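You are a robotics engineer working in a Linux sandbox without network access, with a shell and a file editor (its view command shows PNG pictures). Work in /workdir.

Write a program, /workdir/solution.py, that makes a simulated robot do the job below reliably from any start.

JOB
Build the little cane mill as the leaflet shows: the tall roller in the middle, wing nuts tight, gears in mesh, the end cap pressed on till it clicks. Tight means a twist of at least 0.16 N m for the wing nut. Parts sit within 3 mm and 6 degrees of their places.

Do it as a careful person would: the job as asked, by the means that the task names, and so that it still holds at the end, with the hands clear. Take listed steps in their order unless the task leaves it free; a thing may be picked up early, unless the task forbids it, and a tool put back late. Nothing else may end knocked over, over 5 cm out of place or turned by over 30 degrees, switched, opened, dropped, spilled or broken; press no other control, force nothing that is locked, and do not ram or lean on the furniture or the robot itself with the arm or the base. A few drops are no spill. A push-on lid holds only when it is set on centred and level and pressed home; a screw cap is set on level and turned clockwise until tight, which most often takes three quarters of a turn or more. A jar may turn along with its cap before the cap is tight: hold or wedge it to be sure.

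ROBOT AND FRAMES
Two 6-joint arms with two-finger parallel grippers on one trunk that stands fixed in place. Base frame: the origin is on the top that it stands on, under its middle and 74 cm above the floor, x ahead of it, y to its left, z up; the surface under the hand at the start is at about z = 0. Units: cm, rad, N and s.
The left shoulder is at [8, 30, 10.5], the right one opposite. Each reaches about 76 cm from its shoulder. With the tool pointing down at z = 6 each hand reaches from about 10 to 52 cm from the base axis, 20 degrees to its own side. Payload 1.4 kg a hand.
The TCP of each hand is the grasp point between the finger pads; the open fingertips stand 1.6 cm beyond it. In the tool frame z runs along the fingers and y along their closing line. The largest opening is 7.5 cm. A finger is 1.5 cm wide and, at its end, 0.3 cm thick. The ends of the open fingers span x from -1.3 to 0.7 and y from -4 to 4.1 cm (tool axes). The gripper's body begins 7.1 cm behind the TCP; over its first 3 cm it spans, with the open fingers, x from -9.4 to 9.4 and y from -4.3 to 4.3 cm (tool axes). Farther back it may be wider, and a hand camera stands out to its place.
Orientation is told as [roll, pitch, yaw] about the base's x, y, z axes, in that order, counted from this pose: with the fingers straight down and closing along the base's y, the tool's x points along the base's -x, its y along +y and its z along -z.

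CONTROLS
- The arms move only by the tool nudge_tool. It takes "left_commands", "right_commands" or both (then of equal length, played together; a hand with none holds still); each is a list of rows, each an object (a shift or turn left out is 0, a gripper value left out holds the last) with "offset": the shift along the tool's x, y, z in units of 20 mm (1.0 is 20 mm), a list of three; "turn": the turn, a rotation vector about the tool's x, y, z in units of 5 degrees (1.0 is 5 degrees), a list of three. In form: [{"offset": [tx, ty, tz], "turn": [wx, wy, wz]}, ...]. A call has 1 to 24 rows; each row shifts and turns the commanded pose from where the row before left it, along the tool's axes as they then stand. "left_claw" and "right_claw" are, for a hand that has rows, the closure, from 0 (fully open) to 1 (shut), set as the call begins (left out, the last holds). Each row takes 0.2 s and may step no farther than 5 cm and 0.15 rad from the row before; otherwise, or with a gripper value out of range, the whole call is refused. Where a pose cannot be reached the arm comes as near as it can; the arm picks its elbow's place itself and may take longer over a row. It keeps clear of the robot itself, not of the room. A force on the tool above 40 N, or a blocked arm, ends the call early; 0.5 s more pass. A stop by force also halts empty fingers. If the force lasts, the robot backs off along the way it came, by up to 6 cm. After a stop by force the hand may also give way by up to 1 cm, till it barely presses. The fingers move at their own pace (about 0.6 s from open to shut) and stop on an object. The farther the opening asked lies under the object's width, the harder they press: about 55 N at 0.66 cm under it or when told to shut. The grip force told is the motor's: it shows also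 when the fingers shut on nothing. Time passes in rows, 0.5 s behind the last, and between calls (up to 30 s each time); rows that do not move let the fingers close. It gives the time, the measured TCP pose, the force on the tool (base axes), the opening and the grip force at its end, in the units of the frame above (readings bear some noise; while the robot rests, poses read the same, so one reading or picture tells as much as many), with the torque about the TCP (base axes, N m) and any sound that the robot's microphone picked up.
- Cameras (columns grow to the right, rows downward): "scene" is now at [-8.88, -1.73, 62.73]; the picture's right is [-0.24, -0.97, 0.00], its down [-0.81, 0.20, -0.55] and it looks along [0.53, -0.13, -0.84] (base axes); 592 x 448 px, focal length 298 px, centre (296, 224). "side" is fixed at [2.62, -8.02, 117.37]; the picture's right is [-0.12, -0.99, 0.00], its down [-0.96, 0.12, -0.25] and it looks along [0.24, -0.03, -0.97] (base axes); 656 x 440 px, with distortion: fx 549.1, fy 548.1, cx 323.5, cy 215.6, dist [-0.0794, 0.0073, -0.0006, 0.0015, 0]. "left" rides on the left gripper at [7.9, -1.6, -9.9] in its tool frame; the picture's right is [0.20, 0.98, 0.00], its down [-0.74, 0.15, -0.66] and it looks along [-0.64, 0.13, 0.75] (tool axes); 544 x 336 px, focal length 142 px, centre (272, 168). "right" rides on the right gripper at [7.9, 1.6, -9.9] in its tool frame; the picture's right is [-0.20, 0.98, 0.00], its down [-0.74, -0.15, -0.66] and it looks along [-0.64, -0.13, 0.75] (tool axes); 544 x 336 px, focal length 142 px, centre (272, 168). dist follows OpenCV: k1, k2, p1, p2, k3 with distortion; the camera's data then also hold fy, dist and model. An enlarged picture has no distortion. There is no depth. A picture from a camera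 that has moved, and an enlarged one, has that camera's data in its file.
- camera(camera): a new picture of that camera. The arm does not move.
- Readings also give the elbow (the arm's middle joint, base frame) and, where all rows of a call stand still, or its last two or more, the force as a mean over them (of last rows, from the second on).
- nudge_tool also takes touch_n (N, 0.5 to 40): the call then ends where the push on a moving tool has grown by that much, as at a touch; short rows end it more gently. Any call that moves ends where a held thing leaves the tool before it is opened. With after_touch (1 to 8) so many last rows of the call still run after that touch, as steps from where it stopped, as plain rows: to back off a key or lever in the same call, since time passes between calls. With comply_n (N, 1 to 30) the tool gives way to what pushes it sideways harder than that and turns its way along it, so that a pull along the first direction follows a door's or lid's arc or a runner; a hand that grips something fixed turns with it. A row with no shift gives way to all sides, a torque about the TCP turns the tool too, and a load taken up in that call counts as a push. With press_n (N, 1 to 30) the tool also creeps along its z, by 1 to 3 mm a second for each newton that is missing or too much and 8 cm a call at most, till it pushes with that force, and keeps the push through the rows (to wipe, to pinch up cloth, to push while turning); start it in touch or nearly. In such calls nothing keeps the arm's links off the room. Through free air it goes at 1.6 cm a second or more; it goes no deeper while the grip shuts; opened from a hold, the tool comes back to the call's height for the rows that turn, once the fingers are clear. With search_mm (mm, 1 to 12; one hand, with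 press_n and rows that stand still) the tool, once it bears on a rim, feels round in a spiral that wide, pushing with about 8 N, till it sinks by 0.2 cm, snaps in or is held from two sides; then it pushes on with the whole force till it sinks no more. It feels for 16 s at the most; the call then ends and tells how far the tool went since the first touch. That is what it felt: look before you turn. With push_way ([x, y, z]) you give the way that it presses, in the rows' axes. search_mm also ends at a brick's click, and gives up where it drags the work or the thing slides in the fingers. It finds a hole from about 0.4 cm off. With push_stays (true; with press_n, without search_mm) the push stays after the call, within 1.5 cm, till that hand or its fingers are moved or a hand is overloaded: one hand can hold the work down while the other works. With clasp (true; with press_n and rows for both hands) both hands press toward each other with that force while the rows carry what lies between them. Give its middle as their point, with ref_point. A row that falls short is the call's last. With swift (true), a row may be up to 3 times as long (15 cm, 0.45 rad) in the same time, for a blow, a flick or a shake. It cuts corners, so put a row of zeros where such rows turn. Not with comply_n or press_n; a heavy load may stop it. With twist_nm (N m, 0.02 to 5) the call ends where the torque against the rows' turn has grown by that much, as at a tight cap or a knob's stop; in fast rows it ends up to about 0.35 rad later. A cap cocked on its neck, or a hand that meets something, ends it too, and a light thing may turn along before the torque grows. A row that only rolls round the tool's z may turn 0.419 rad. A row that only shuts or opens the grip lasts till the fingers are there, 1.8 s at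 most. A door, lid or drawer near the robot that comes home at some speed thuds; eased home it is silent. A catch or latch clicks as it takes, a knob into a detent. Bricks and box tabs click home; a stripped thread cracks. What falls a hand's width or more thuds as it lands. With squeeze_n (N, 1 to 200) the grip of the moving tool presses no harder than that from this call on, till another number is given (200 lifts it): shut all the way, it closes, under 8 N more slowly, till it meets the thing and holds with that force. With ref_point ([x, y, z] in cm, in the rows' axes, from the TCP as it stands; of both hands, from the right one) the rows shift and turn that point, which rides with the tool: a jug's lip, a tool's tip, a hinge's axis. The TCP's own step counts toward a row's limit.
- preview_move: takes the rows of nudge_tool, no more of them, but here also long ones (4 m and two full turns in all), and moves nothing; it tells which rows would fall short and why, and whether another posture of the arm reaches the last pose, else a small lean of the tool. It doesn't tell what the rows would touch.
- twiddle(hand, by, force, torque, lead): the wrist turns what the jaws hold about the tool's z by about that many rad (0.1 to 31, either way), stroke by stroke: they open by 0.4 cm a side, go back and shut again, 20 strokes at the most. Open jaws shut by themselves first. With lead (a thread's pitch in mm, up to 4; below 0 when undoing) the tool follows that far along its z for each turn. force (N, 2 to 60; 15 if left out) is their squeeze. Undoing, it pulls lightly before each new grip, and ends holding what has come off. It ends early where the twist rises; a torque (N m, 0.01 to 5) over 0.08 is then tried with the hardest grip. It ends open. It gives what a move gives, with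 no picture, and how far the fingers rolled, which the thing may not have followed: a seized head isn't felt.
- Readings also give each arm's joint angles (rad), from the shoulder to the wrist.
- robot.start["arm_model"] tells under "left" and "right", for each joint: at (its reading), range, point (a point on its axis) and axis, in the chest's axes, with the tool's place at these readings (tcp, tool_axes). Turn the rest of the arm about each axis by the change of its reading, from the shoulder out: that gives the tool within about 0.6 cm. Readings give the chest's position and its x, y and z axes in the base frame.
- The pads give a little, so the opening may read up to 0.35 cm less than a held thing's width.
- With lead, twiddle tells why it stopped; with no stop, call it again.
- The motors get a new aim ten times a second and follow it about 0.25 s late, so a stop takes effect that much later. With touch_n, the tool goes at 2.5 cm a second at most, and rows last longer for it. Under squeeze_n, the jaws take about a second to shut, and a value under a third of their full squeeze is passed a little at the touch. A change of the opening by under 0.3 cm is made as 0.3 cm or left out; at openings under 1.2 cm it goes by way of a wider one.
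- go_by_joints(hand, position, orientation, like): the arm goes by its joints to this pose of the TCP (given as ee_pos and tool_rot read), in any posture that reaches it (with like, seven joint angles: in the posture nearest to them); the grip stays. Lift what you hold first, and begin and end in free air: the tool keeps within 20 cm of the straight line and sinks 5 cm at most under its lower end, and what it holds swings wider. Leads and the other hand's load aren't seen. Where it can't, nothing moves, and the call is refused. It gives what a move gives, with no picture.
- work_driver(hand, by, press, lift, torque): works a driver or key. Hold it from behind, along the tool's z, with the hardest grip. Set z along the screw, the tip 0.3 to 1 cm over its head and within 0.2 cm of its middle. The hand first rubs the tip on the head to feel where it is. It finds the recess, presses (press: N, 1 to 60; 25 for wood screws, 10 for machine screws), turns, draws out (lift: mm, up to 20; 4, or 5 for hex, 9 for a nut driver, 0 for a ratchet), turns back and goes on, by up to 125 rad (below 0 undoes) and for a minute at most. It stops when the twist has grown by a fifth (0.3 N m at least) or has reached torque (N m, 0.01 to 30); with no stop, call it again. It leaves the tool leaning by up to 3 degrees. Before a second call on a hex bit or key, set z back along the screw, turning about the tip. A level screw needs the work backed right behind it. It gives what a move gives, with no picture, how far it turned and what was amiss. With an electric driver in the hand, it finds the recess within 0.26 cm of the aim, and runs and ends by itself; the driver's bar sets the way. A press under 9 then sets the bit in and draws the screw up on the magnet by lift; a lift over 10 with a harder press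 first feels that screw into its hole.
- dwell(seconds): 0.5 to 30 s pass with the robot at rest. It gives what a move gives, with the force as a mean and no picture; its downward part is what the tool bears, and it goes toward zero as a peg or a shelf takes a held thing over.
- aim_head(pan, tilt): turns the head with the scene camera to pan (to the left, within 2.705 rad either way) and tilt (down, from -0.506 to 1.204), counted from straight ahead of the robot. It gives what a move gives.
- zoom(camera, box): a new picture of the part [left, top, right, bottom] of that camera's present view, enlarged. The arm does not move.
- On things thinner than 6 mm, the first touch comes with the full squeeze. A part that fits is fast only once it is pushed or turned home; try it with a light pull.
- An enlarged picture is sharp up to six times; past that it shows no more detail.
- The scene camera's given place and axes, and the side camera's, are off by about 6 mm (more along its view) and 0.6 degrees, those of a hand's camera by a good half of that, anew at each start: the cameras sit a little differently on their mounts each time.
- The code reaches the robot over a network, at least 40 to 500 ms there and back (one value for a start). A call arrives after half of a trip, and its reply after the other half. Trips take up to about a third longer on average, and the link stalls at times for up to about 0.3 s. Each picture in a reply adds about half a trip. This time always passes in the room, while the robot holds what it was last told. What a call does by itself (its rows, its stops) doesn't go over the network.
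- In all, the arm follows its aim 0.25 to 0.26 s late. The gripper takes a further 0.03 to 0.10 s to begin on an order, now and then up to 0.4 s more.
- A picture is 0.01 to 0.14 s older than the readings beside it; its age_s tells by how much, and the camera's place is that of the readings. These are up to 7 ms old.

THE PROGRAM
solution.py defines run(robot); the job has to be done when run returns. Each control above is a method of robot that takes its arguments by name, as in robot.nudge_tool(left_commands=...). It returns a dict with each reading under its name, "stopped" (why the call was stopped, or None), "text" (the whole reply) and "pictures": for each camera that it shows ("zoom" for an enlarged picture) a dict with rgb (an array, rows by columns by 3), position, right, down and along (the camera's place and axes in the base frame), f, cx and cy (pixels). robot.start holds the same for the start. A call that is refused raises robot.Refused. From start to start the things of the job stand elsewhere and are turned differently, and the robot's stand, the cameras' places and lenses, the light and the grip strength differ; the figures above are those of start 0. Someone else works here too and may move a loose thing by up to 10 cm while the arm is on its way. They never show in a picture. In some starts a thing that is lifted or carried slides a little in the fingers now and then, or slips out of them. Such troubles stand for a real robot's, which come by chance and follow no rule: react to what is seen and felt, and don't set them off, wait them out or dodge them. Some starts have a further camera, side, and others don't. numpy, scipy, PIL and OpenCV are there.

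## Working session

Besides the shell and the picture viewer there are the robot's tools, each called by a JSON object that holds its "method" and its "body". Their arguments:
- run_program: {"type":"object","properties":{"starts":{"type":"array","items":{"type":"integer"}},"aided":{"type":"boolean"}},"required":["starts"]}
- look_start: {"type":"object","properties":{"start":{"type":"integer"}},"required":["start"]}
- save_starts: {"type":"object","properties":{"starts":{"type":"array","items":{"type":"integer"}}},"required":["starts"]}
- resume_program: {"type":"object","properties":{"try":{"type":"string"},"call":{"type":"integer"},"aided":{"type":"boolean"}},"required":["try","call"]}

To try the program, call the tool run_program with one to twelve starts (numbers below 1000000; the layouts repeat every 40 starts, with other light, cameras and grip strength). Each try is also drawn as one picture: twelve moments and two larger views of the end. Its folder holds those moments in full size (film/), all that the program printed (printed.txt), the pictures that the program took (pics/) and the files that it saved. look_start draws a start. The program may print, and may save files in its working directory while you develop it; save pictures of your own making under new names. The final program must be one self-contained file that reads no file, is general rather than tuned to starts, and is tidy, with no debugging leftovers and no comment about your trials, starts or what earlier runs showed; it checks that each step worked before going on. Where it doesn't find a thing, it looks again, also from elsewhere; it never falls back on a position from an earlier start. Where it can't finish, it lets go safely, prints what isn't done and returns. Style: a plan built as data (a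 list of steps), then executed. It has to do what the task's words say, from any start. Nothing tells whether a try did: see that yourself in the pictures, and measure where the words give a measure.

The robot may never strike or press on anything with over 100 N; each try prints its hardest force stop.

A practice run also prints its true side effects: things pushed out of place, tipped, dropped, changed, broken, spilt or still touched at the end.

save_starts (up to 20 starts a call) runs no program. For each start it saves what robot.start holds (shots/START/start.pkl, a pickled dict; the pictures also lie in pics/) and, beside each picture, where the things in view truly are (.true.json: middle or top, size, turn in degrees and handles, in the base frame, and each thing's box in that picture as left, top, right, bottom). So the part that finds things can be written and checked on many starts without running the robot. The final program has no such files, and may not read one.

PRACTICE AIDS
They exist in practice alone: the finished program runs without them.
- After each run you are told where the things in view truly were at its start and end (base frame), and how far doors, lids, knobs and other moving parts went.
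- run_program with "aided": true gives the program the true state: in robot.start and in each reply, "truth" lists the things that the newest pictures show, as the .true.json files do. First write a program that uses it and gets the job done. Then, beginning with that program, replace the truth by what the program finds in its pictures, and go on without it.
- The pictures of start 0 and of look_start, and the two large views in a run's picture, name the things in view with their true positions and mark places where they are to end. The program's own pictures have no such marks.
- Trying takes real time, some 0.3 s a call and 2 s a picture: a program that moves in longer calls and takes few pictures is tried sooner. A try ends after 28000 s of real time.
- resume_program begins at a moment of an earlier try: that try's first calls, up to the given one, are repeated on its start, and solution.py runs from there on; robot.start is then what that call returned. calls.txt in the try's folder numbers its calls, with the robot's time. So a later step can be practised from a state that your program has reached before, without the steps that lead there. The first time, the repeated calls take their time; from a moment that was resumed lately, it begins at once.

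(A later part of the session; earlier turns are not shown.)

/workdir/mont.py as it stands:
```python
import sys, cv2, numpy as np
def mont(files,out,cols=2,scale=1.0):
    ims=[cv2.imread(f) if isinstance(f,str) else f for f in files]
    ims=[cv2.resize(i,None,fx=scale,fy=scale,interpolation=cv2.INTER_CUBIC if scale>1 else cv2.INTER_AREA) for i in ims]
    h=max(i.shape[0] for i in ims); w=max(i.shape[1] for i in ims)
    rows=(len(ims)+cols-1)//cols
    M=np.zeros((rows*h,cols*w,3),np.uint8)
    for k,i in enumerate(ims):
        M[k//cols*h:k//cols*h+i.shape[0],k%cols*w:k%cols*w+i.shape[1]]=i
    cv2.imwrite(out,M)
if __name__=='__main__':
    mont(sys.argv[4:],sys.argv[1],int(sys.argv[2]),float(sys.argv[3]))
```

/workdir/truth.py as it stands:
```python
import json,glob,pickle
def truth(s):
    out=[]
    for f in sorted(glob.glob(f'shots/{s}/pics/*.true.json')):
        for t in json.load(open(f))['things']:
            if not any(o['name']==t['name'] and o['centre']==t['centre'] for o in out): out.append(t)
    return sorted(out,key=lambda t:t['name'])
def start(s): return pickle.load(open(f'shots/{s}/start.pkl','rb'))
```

View /workdir/tmp/a.png

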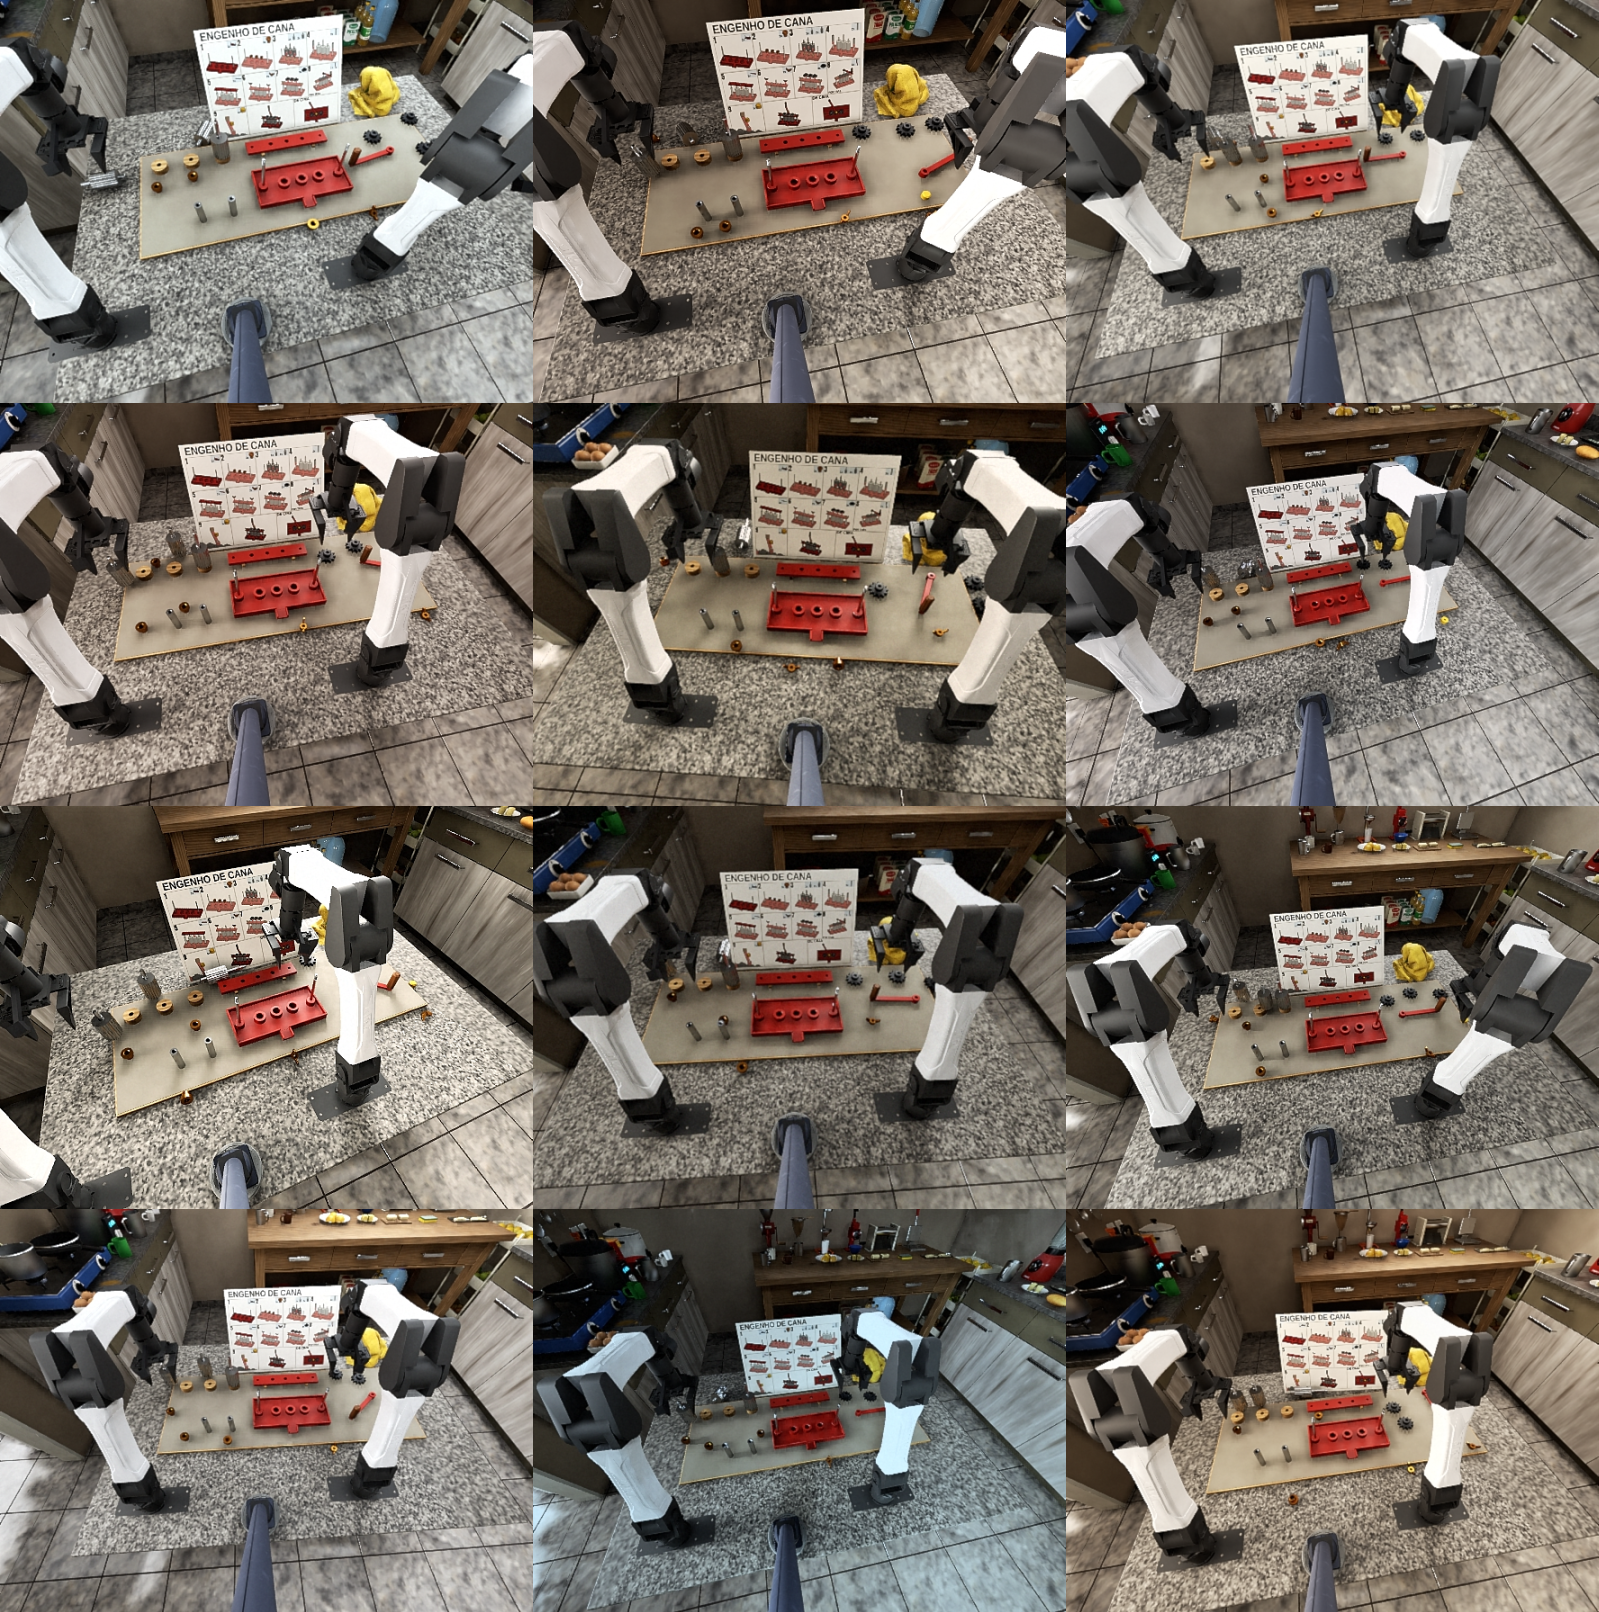

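```bash
cd /workdir; python3 -c "
from truth import *
import collections
for s in range(40):
    T=truth(s)
    b=[t for t in T if t['name']=='bridge plate'][0]['centre']
    def f(n): return ' '.join('(%.0f,%.0f,%.1f%s)'%(*t['centre'],'' if t['tilt']==0 else ' T%d'%t['tilt']) for t in T if t['name']==n)
    cr=[t for t in T if t['name']=='mill crank'][0]
    print(s,'B%.0f,%.0f'%tuple(b[:2]),'bu',f('bronze bush'),'sp',f('spacer tube'),'wn',f('wing nut'),'g',f('iron gear'),'cr',f('mill crank'),int(cr['yaw']),'cap',f('end cap'))
"; python3 mont.py tmp/a.png 3 0.8 $(for s in 1 2 3 4 5 6 7 8 9 10 11 12; do echo shots/$s/pics/000_side.png; done)
```

```text
0 B48,-22 bu (39,17,2.4) (40,7,2.4) (19,-21,1.2) sp (27,6,5.0) (27,-2,5.0) wn (19,-38,1.3 T27) (23,-58,2.3) g (36,-63,2.4) (44,-49,2.4) (49,-65,2.4) cr (36,-45,4.7) 99 cap (18,-55,0.8)
1 B48,-12 bu (58,32,1.2 T71) (23,18,2.4) (23,12,2.4) sp (27,16,5.0) (27,8,5.0) wn (20,-18,2.3) (18,-40,1.1) g (48,-31,2.4) (47,-44,2.4) (48,-54,2.4) cr (33,-49,4.7) -69 cap (23,-41,2.0)
2 B48,-7 bu (54,23,1.2 T73) (36,12,2.4) (23,10,2.4) sp (27,21,5.0) (27,13,5.0) wn (21,-3,2.3) g (42,-54,1.2) (47,-33,2.4) (46,-45,2.4) cr (38,-29,4.7) 90 cap (25,-45,2.0)
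3 B48,-12 bu (50,23,2.4) (32,14,2.4) (27,25,2.4) sp (27,16,5.0) (27,8,5.0) wn (20,-17,2.3) (18,-51,1.2 T10) g (44,-31,2.4) (46,-41,2.4) (47,-55,2.4) cr (37,-47,4.7) 66 cap (22,-41,2.0)
4 B48,-2 bu (50,47,1.2 T180) (21,18,2.4) (19,-8,1.2 T71) sp (27,26,5.0) (27,18,5.0) wn (17,4,1.1) (28,-34,2.3) g (42,-20,2.4) (47,-49,1.2) (38,-48,1.8 T14) cr (41,-33,4.7) 158 cap (30,-49,0.8)
5 B48,-12 bu (35,28,2.4) (19,-6,1.2) (37,19,2.4) sp (27,16,5.0) (27,8,5.0) wn (17,-12,0.8 T125) (22,-41,2.3) g (48,-30,2.4) (46,-39,2.4) (44,-50,2.4) cr (36,-41,4.7) -90 cap (17,-48,0.8 T180)
6 B48,-22 bu (34,18,2.4) (37,0,2.4) (19,6,1.2 T75) sp (27,6,5.0) (27,-2,5.0) wn (19,-22,1.5 T48) (17,-63,0.8 T125) g (50,-41,2.4) (46,-51,2.4) (45,-59,2.4) cr (34,-54,4.7) -133 cap (28,-68,0.8)
7 B48,-2 bu (41,36,2.4) (17,13,1.2) (32,19,2.4) sp (27,26,5.0) (27,18,5.0) wn (30,-24,2.3) (20,-43,2.3) g (46,-22,2.4) (47,-36,2.4) (43,-48,2.0 T17) cr (37,-33,4.7) 86 cap (25,-41,2.0)
8 B48,-12 bu (46,34,1.2 T70) (22,15,2.4) (40,21,2.4) sp (27,16,5.0) (27,8,5.0) wn (20,-37,2.3) (19,-49,1.5 T48) g (44,-31,2.4) (46,-41,2.4) (44,-52,2.4) cr (36,-41,4.7) -90 cap (31,-55,2.0)
9 B48,-12 bu (35,30,2.4) (22,9,2.4) (24,23,2.4) sp (27,16,5.0) (27,8,5.0) wn (18,-24,1.1 T3) (22,-43,2.3) g (50,-33,2.4) (46,-41,2.4) (42,-55,2.4) cr (33,-38,4.7) 131 cap (17,-44,0.8)
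10 B48,-12 bu (35,32,2.4) (31,23,2.4) (33,5,2.4) sp (27,16,5.0) (27,8,5.0) wn (19,-17,1.5 T48) (31,-53,2.3) g (46,-32,2.4) (44,-42,2.4) (48,-55,2.4) cr (36,-41,4.7) -90 cap (22,-47,2.0)
11 B48,-12 bu (41,25,2.4) (15,7,1.2 T180) (42,-3,2.4) sp (27,16,5.0) (27,8,5.0) wn (18,-29,1.1 T4) (22,-52,2.3) g (40,-59,1.2) (35,-34,2.4) (43,-32,2.4) cr (42,-47,4.7) -179 cap (22,-42,2.0)
12 B48,-2 bu (42,37,2.4) (22,33,2.4) (32,16,2.4) sp (27,26,5.0) (27,18,5.0) wn (19,-19,1.3 T27) (24,-30,2.3) g (48,-23,2.4) (38,-43,2.4) (46,-40,2.4) cr (35,-25,4.7) -115 cap (29,-40,2.0)
13 B48,-22 bu (39,16,2.4) (18,-14,1.2) (22,12,2.4) sp (27,6,5.0) (27,-2,5.0) wn (17,-45,0.9 T90) (24,-56,2.3) g (50,-43,2.4) (38,-70,1.2) (47,-64,2.4) cr (36,-53,4.7) -118 cap (28,-63,2.0)
14 B48,-12 bu (34,30,2.4) (14,-9,1.2 T180) (22,15,2.4) sp (27,16,5.0) (27,8,5.0) wn (19,-44,1.3 T26) g (43,-32,2.4) (46,-41,2.4) (44,-49,2.4) cr (36,-41,4.7) -90 cap (30,-57,0.8)
15 B48,-12 bu (46,33,1.2) (19,12,1.2) (27,20,2.4) sp (27,16,5.0) (27,8,5.0) wn (17,-23,0.9 T90) (25,-57,1.1) g (46,-32,2.4) (36,-57,2.1 T19) (45,-59,1.8 T13) cr (36,-41,4.7) -90 cap (24,-49,2.0)
16 B48,-2 bu (34,39,2.4 T2) (23,34,2.4) (18,2,1.2) sp (27,26,5.0) (27,18,5.0) wn (23,-20,2.3) (22,-43,2.3) g (44,-34,2.4) (33,-48,1.9 T16) (45,-50,1.2) cr (36,-31,4.7) -90 cap (28,-32,2.0)
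17 B48,-12 bu (38,38,1.2 T180) (35,23,2.4) (32,4,2.4) sp (27,16,5.0) (27,8,5.0) wn (29,-36,2.3) (22,-52,2.3) g (38,-35,2.4) (48,-60,1.2) (46,-50,2.4) cr (37,-54,4.4 T3) -70 cap (24,-39,2.0)
18 B48,-2 bu (32,43,1.2 T74) (13,10,1.2 T180) (21,34,2.4) sp (27,26,5.0) (27,18,5.0) wn (18,-23,1.1) (21,-42,2.3) g (45,-29,2.4) (38,-44,2.4) (46,-40,2.4) cr (33,-25,4.7) 62 cap (26,-48,0.8)
19 B48,-22 bu (44,21,2.4) (34,-3,2.4) (23,14,2.4) sp (27,6,5.0) (27,-2,5.0) wn (24,-42,2.3) (20,-62,2.3) g (48,-41,2.4) (48,-68,1.9 T14) (37,-70,1.2) cr (36,-50,4.7) 13 cap (26,-65,2.0)
20 B48,-12 bu (33,28,2.4) (23,16,2.4) (23,24,2.4) sp (27,16,5.0) (27,8,5.0) wn (17,-27,1.1) (25,-57,1.1) g (46,-37,2.4) (49,-51,2.4) (34,-55,2.4) cr (33,-38,4.7) 100 cap (17,-47,0.8)
21 B48,-22 bu (34,27,1.2 T180) (22,13,2.4) (40,5,2.4) sp (27,6,5.0) (27,-2,5.0) wn (17,-46,1.1) (29,-65,2.3) g (46,-42,2.4) (46,-51,2.4) (37,-68,1.9 T15) cr (41,-55,4.7) 88 cap (21,-55,2.0)
22 B48,-22 bu (42,18,2.4) (25,-6,2.4) (33,-2,2.4) sp (27,6,5.0) (27,-2,5.0) wn (17,-43,1.1) (22,-58,2.3) g (46,-42,2.4) (37,-62,2.4) (47,-52,2.4) cr (37,-49,4.7) -70 cap (30,-59,2.0)
23 B48,-12 bu (46,33,1.2 T71) (31,7,2.4) (13,-11,1.2 T180) sp (27,16,5.0) (27,8,5.0) wn (18,-31,1.1) (26,-53,2.3) g (46,-32,2.4) (48,-42,2.4) (44,-55,2.4) cr (37,-38,4.7) 60 cap (19,-46,0.8)
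24 B48,-12 bu (40,30,2.4) (34,4,2.4) (34,18,2.4 T71) sp (27,16,5.0) (27,8,5.0) wn (18,-35,1.1) (24,-47,2.3) g (48,-43,2.4) (36,-45,2.4) (38,-58,1.8 T14) cr (34,-31,4.7) 25 cap (22,-42,2.0)
25 B48,-22 bu (52,13,2.4) (42,13,2.4) (30,14,2.4) sp (27,6,5.0) (27,-2,5.0) wn (20,-32,2.3) (19,-59,1.5 T50) g (43,-40,2.4) (46,-51,2.4) (36,-63,2.4) cr (36,-51,4.7) -90 cap (26,-67,1.3 T43)
26 B48,-2 bu (34,41,2.4) (34,17,2.4) (20,22,2.4) sp (27,26,5.0) (27,18,5.0) wn (20,9,2.3) (22,-38,2.3) g (43,-35,2.4) (49,-49,1.2) (34,-44,2.4) cr (33,-24,4.7) -92 cap (20,-42,2.0)
27 B48,-12 bu (36,30,2.4) (25,21,2.4) (36,17,2.4) sp (27,16,5.0) (27,8,5.0) wn (21,-35,2.3) (31,-48,2.3) g (42,-33,2.4) (44,-51,2.4) (34,-57,2.2 T23) cr (36,-41,4.7) -90 cap (25,-46,2.0)
28 B48,-12 bu (49,30,2.4) (38,21,2.4) (22,24,2.4) sp (27,16,5.0) (27,8,5.0) wn (18,-10,1.1) (24,-40,2.3) g (46,-32,2.4) (46,-39,2.4) (33,-57,2.1 T19) cr (36,-41,4.7) -90 cap (23,-51,2.0)
29 B48,-12 bu (36,29,2.4) (32,10,2.4) (31,24,2.4) sp (27,16,5.0) (27,8,5.0) wn (21,-34,2.3) (18,-44,1.1) g (40,-30,2.4) (48,-40,2.4) (48,-59,1.8 T13) cr (35,-46,4.7) -84 cap (30,-41,2.0)
30 B48,-12 bu (40,28,2.4) (31,17,2.4) (44,5,2.4) sp (27,16,5.0) (27,8,5.0) wn (21,-34,2.3) (19,-43,1.1) g (47,-37,2.4) (39,-57,2.0 T18) (49,-55,2.4) cr (38,-42,4.7) -112 cap (30,-56,2.0)
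31 B48,-2 bu (52,40,2.4) (24,30,2.4) (40,30,2.4) sp (27,26,5.0) (27,18,5.0) wn (18,-2,1.1) (22,-42,2.3) g (46,-22,2.4) (46,-31,2.4) (43,-45,2.4) cr (36,-31,4.7) -90 cap (28,-43,2.0)
32 B48,-12 bu (50,25,2.4) (23,21,2.4) (34,20,2.4) sp (27,16,5.0) (27,8,5.0) wn (21,-29,2.3) (24,-44,2.3) g (47,-39,2.4) (35,-55,2.4) (48,-58,1.9 T15) cr (40,-38,4.7) 94 cap (30,-45,2.0)
33 B48,-12 bu (45,30,2.4) (21,15,2.4) (45,4,2.4) sp (27,16,5.0) (27,8,5.0) wn (25,-32,2.3) (18,-45,1.1 T1) g (43,-34,2.4) (49,-59,1.2) (43,-45,2.4) cr (36,-41,4.7) -90 cap (27,-52,2.0)
34 B42,-7 bu (29,34,2.4) (37,30,2.4) (28,11,2.4) sp (22,21,5.0) (22,13,5.0) wn (13,-20,1.1) (12,-42,0.9 T90) g (42,-27,2.4) (44,-40,2.4) (34,-49,2.4) cr (39,-33,4.7) -1 cap (22,-47,2.0)
35 B42,-7 bu (29,43,1.2 T180) (12,20,1.2) (26,27,2.4) sp (22,21,5.0) (22,13,5.0) wn (16,-30,2.3) (19,-38,2.3) g (38,-37,2.4) (32,-51,2.4) (42,-53,1.9 T15) cr (32,-36,4.7) -90 cap (23,-53,0.8)
36 B48,-22 bu (40,18,2.4) (27,-6,2.4) (21,12,2.4) sp (27,6,5.0) (27,-2,5.0) wn (26,-38,2.3) (28,-56,2.3) g (46,-42,2.4) (34,-47,2.4) (49,-63,2.4) cr (38,-63,4.4 T3) -72 cap (18,-62,0.8)
37 B48,-12 bu (35,31,2.4) (21,-6,2.4) (18,2,1.2) sp (27,16,5.0) (27,8,5.0) wn (23,-31,2.3) (17,-46,1.1) g (35,-55,2.4) (48,-32,2.4) (48,-46,2.4) cr (30,-39,4.7) -26 cap (30,-46,2.0)
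38 B48,-22 bu (32,23,1.4 T90) (22,-5,2.4) (13,15,1.2) sp (27,6,5.0) (27,-2,5.0) wn (23,-44,2.3) (25,-55,2.3) g (46,-41,2.4) (45,-51,2.4) (40,-69,1.8 T12) cr (36,-51,4.7) -90 cap (25,-68,1.0 T90)
39 B48,-22 bu (34,18,2.4) (20,-14,2.4) (42,-26,2.4) sp (27,6,5.0) (27,-2,5.0) wn (17,-20,1.1) (19,-50,1.1) g (47,-41,2.4) (32,-67,2.1 T20) (48,-68,1.9 T14) cr (33,-50,4.7) -93 cap (25,-59,2.0)
```

View /workdir/tmp/a.png

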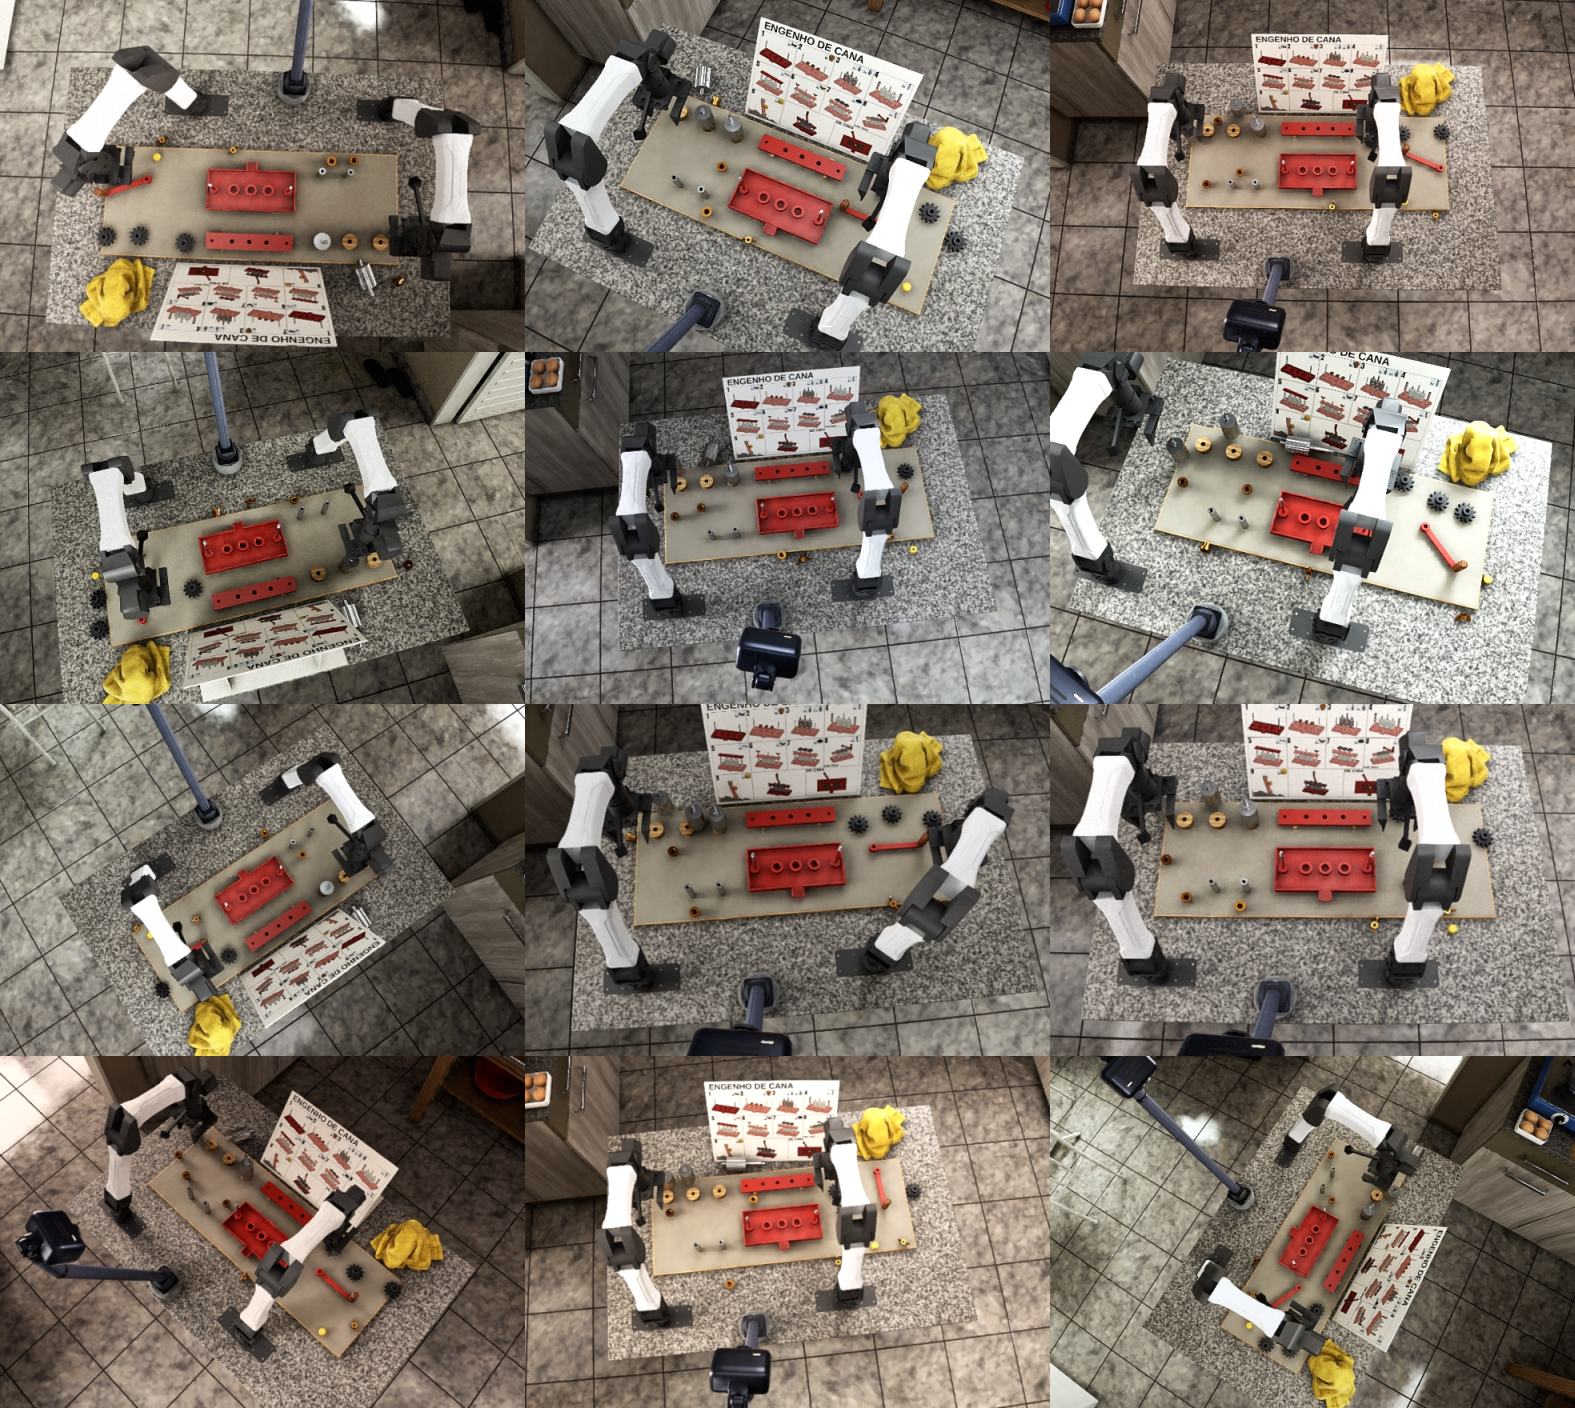

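```bash
cd /workdir; mkdir -p exp; cat > solution.py <<'E'
import time, os, numpy as np
def show(tag,r,t0):
    print(tag,'t',r['time_s'],'real %.1f'%(time.time()-t0),r['right_ee_pos'],r['right_tool_rot'],r['right_ft_force'],r['right_joint angles'],r['stopped'],list(r['pictures']))
def run(robot):
    print(os.getcwd(), os.cpu_count(), [a for a in dir(robot) if not a.startswith('_')])
    t0=time.time(); a=np.random.rand(1000,1000); a@a; print('matmul',time.time()-t0)
    t0=time.time(); s=0
    for i in range(3000000): s+=i
    print('loop',time.time()-t0)
    def n(tag,rows,**k):
        t0=time.time(); r=robot.nudge_tool(right_commands=rows,**k); show(tag,r,t0); return r
    r=n('still',[{}]); print(r['text']); print([k for k in r])
    n('still',[{}])
    for i in range(6): n('x-1mm',[{'offset':[-.05,0,0]}])
    for i in range(8): n('x+1mm',[{'offset':[.05,0,0]}])
    for i in range(6): n('y+1mm',[{'offset':[0,.05,0]}])
    for i in range(8): n('y-1mm',[{'offset':[0,-.05,0]}])
    for i in range(6): n('z-1mm',[{'offset':[0,0,-.05]}])
    for i in range(8): n('z+1mm',[{'offset':[0,0,.05]}])
    t0=time.time(); r=robot.dwell(seconds=2); show('dwell',r,t0)
    for p in ([30,-30,15],[30,-20,15],[35,-30,14],[30,-30,15]):
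        t0=time.time(); r=robot.go_by_joints(hand='right',position=p,orientation=[0,0,0]); show('go %s'%p,r,t0)
        n('still',[{}])
    print(r['text'])
    r=robot.preview_move(right_commands=[{'offset':[0,0,-1]}]*6); print(r)
    r=n('up',[{'offset':[0,0,-1]}]*3); print(r['text'])
    r=n('down',[{'offset':[0,0,1]}]*3); print(r['text'])
    r=n('close',[{}],right_claw=1); print(r['text'])
E
```

```text
(no output)
```

{"method": "run_program", "body": {"starts": [2]}}

```text
start 2: the program ran to its end; ended at 59 s after 57 calls; force stops 0; side effects: none; picture: runs/005_start2/film.png
truly, at the start (base frame, cm): bronze bush middle [54.3, 23.3, 1.2], turned 48.0 degrees; side roller middle [59.5, 30.0, 2.3], turned 113.0 degrees; iron gear middle [42.0, -54.2, 1.2], turned -24.0 degrees; bronze bush middle [36.0, 12.2, 2.4], turned 55.0 degrees; king roller middle [46.5, 13.0, 8.9], turned -90.0 degrees; iron gear middle [47.3, -32.6, 2.4], turned -56.0 degrees; bronze bush middle [22.9, 10.4, 2.4], turned 41.0 degrees; side roller middle [46.5, 22.0, 7.2], turned -90.0 degrees; iron gear middle [46.5, -45.0, 2.4], turned -90.0 degrees; spacer tube middle [27.0, 21.0, 5.0], turned -90.0 degrees; spacer tube middle [27.0, 13.0, 5.0], turned -90.0 degrees; bridge plate middle [47.5, -7.0, 2.5], turned -90.0 degrees; mill crank middle [38.3, -29.4, 4.7], turned 90.0 degrees; wing nut middle [20.6, -2.8, 2.3], turned 108.0 degrees; end cap middle [25.4, -45.3, 2.0], turned 170.0 degrees; mill foot middle [31.2, -7.0, 7.7], turned -90.0 degrees
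truly, at the end (base frame, cm): bronze bush middle [54.3, 23.3, 1.2], turned 48.0 degrees; side roller middle [59.5, 30.0, 2.3], turned 113.0 degrees; iron gear middle [42.0, -54.2, 1.2], turned -24.0 degrees; bronze bush middle [36.0, 12.2, 2.4], turned 55.0 degrees; king roller middle [46.5, 13.0, 8.9], turned -90.0 degrees; iron gear middle [47.3, -32.6, 2.4], turned -56.0 degrees; bronze bush middle [22.9, 10.4, 2.4], turned 41.0 degrees; side roller middle [46.5, 22.0, 7.2], turned -90.0 degrees; iron gear middle [46.5, -45.0, 2.4], turned -90.0 degrees; spacer tube middle [27.0, 21.0, 5.0], turned -90.0 degrees; spacer tube middle [27.0, 13.0, 5.0], turned -90.0 degrees; bridge plate middle [47.5, -7.0, 2.5], turned -90.0 degrees; mill crank middle [38.3, -29.4, 4.7], turned 90.0 degrees; wing nut middle [20.6, -2.8, 2.3], turned 108.0 degrees; wing nut middle [21.3, -38.9, 2.3], turned 116.0 degrees; end cap middle [25.4, -45.3, 2.0], turned 170.0 degrees
ol_rot: [0.005, -0.003, -0.005]
right_ft_force: [-2.2, -0.2, -1.9]
right_torque: [0.02, -0.02, -0.03]
right_grip_width: 7.5
right_gripper_force: 0.1
right_joint angles: [-0.002, 0.059, 0.0, 1.55, 1.527, 1.566, 0.002]
right_elbow: [9.59, -30.0, 36.89]
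right hand out of reach, approached as far as the arm can: row 2 (row 2: joint 4 at its end (1 is at the shoulder); short by 1.1 cm and 0.0 rad)
right joints allow a turn about the tool's z of: [1.92, -1.92]
chest position: [-0.0, 0.0, 10.49]
chest axes: [[1.0, 0.0, 0.0], [0.0, 1.0, 0.0], [0.0, 0.0, 1.0]]
head pan, tilt: [-0.18, 1.056]
down t 57.5 real 0.9 [29.97, -29.92, 11.92] [0.005, -0.002, -0.003] [3.3, 0.6, 1.5] [-0.002, 0.044, 0.0, 1.805, 1.293, 1.566, 0.002] None []
time_s: 57.5
left_ee_pos: [39.74, 29.78, 13.22]
left_tool_rot: [-0.003, 0.002, 0.002]
left_ft_force: [0.4, 0.3, -0.4]
left_torque: [0.02, 0.03, 0.02]
left_grip_width: 7.5
left_gripper_force: 0.0
left_joint angles: [0.003, 0.435, 0.0, 1.267, 1.442, 1.567, 0.005]
left_elbow: [19.09, 29.98, 34.5]
right_ee_pos: [29.97, -29.92, 11.92]
right_tool_rot: [0.005, -0.002, -0.003]
right_ft_force: [3.3, 0.6, 1.5]
right_torque: [0.02, 0.06, -0.02]
right_grip_width: 7.5
right_gripper_force: 0.1
right_joint angles: [-0.002, 0.044, 0.0, 1.805, 1.293, 1.566, 0.002]
right_elbow: [9.09, -29.98, 36.89]
right joints allow a turn about the tool's z of: [2.094, -2.094]
chest position: [-0.0, 0.0, 10.49]
chest axes: [[1.0, 0.0, 0.0], [0.0, 1.0, 0.0], [0.0, 0.0, 1.0]]
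head pan, tilt: [-0.18, 1.056]
close t 59.3 real 1.2 [29.94, -29.96, 11.93] [0.002, 0.0, 0.0] [-0.6, -0.1, -0.9] [0.0, 0.044, 0.0, 1.805, 1.295, 1.569, 0.0] None []
time_s: 59.3
left_ee_pos: [39.74, 29.78, 13.22]
left_tool_rot: [-0.003, 0.002, 0.002]
left_ft_force: [-0.3, 0.8, 0.3]
left_mean force: [-0.11, 0.04, 0.04]
left_torque: [-0.01, 0.0, 0.03]
left_grip_width: 7.5
left_gripper_force: 0.1
left_joint angles: [0.003, 0.435, 0.0, 1.267, 1.442, 1.567, 0.005]
left_elbow: [19.09, 29.98, 34.5]
right_ee_pos: [29.94, -29.96, 11.93]
right_tool_rot: [0.002, 0.0, 0.0]
right_ft_force: [-0.6, -0.1, -0.9]
right_mean force: [-0.18, 0.05, -0.07]
right_torque: [0.0, -0.02, 0.01]
right_grip_width: 0.0
right_gripper_force: 40.8
right_joint angles: [0.0, 0.044, 0.0, 1.805, 1.295, 1.569, 0.0]
right_elbow: [9.09, -29.98, 36.89]
right joints allow a turn about the tool's z of: [2.094, -2.094]
chest position: [-0.0, 0.0, 10.49]
chest axes: [[1.0, 0.0, 0.0], [0.0, 1.0, 0.0], [0.0, 0.0, 1.0]]
head pan, tilt: [-0.18, 1.056]
```

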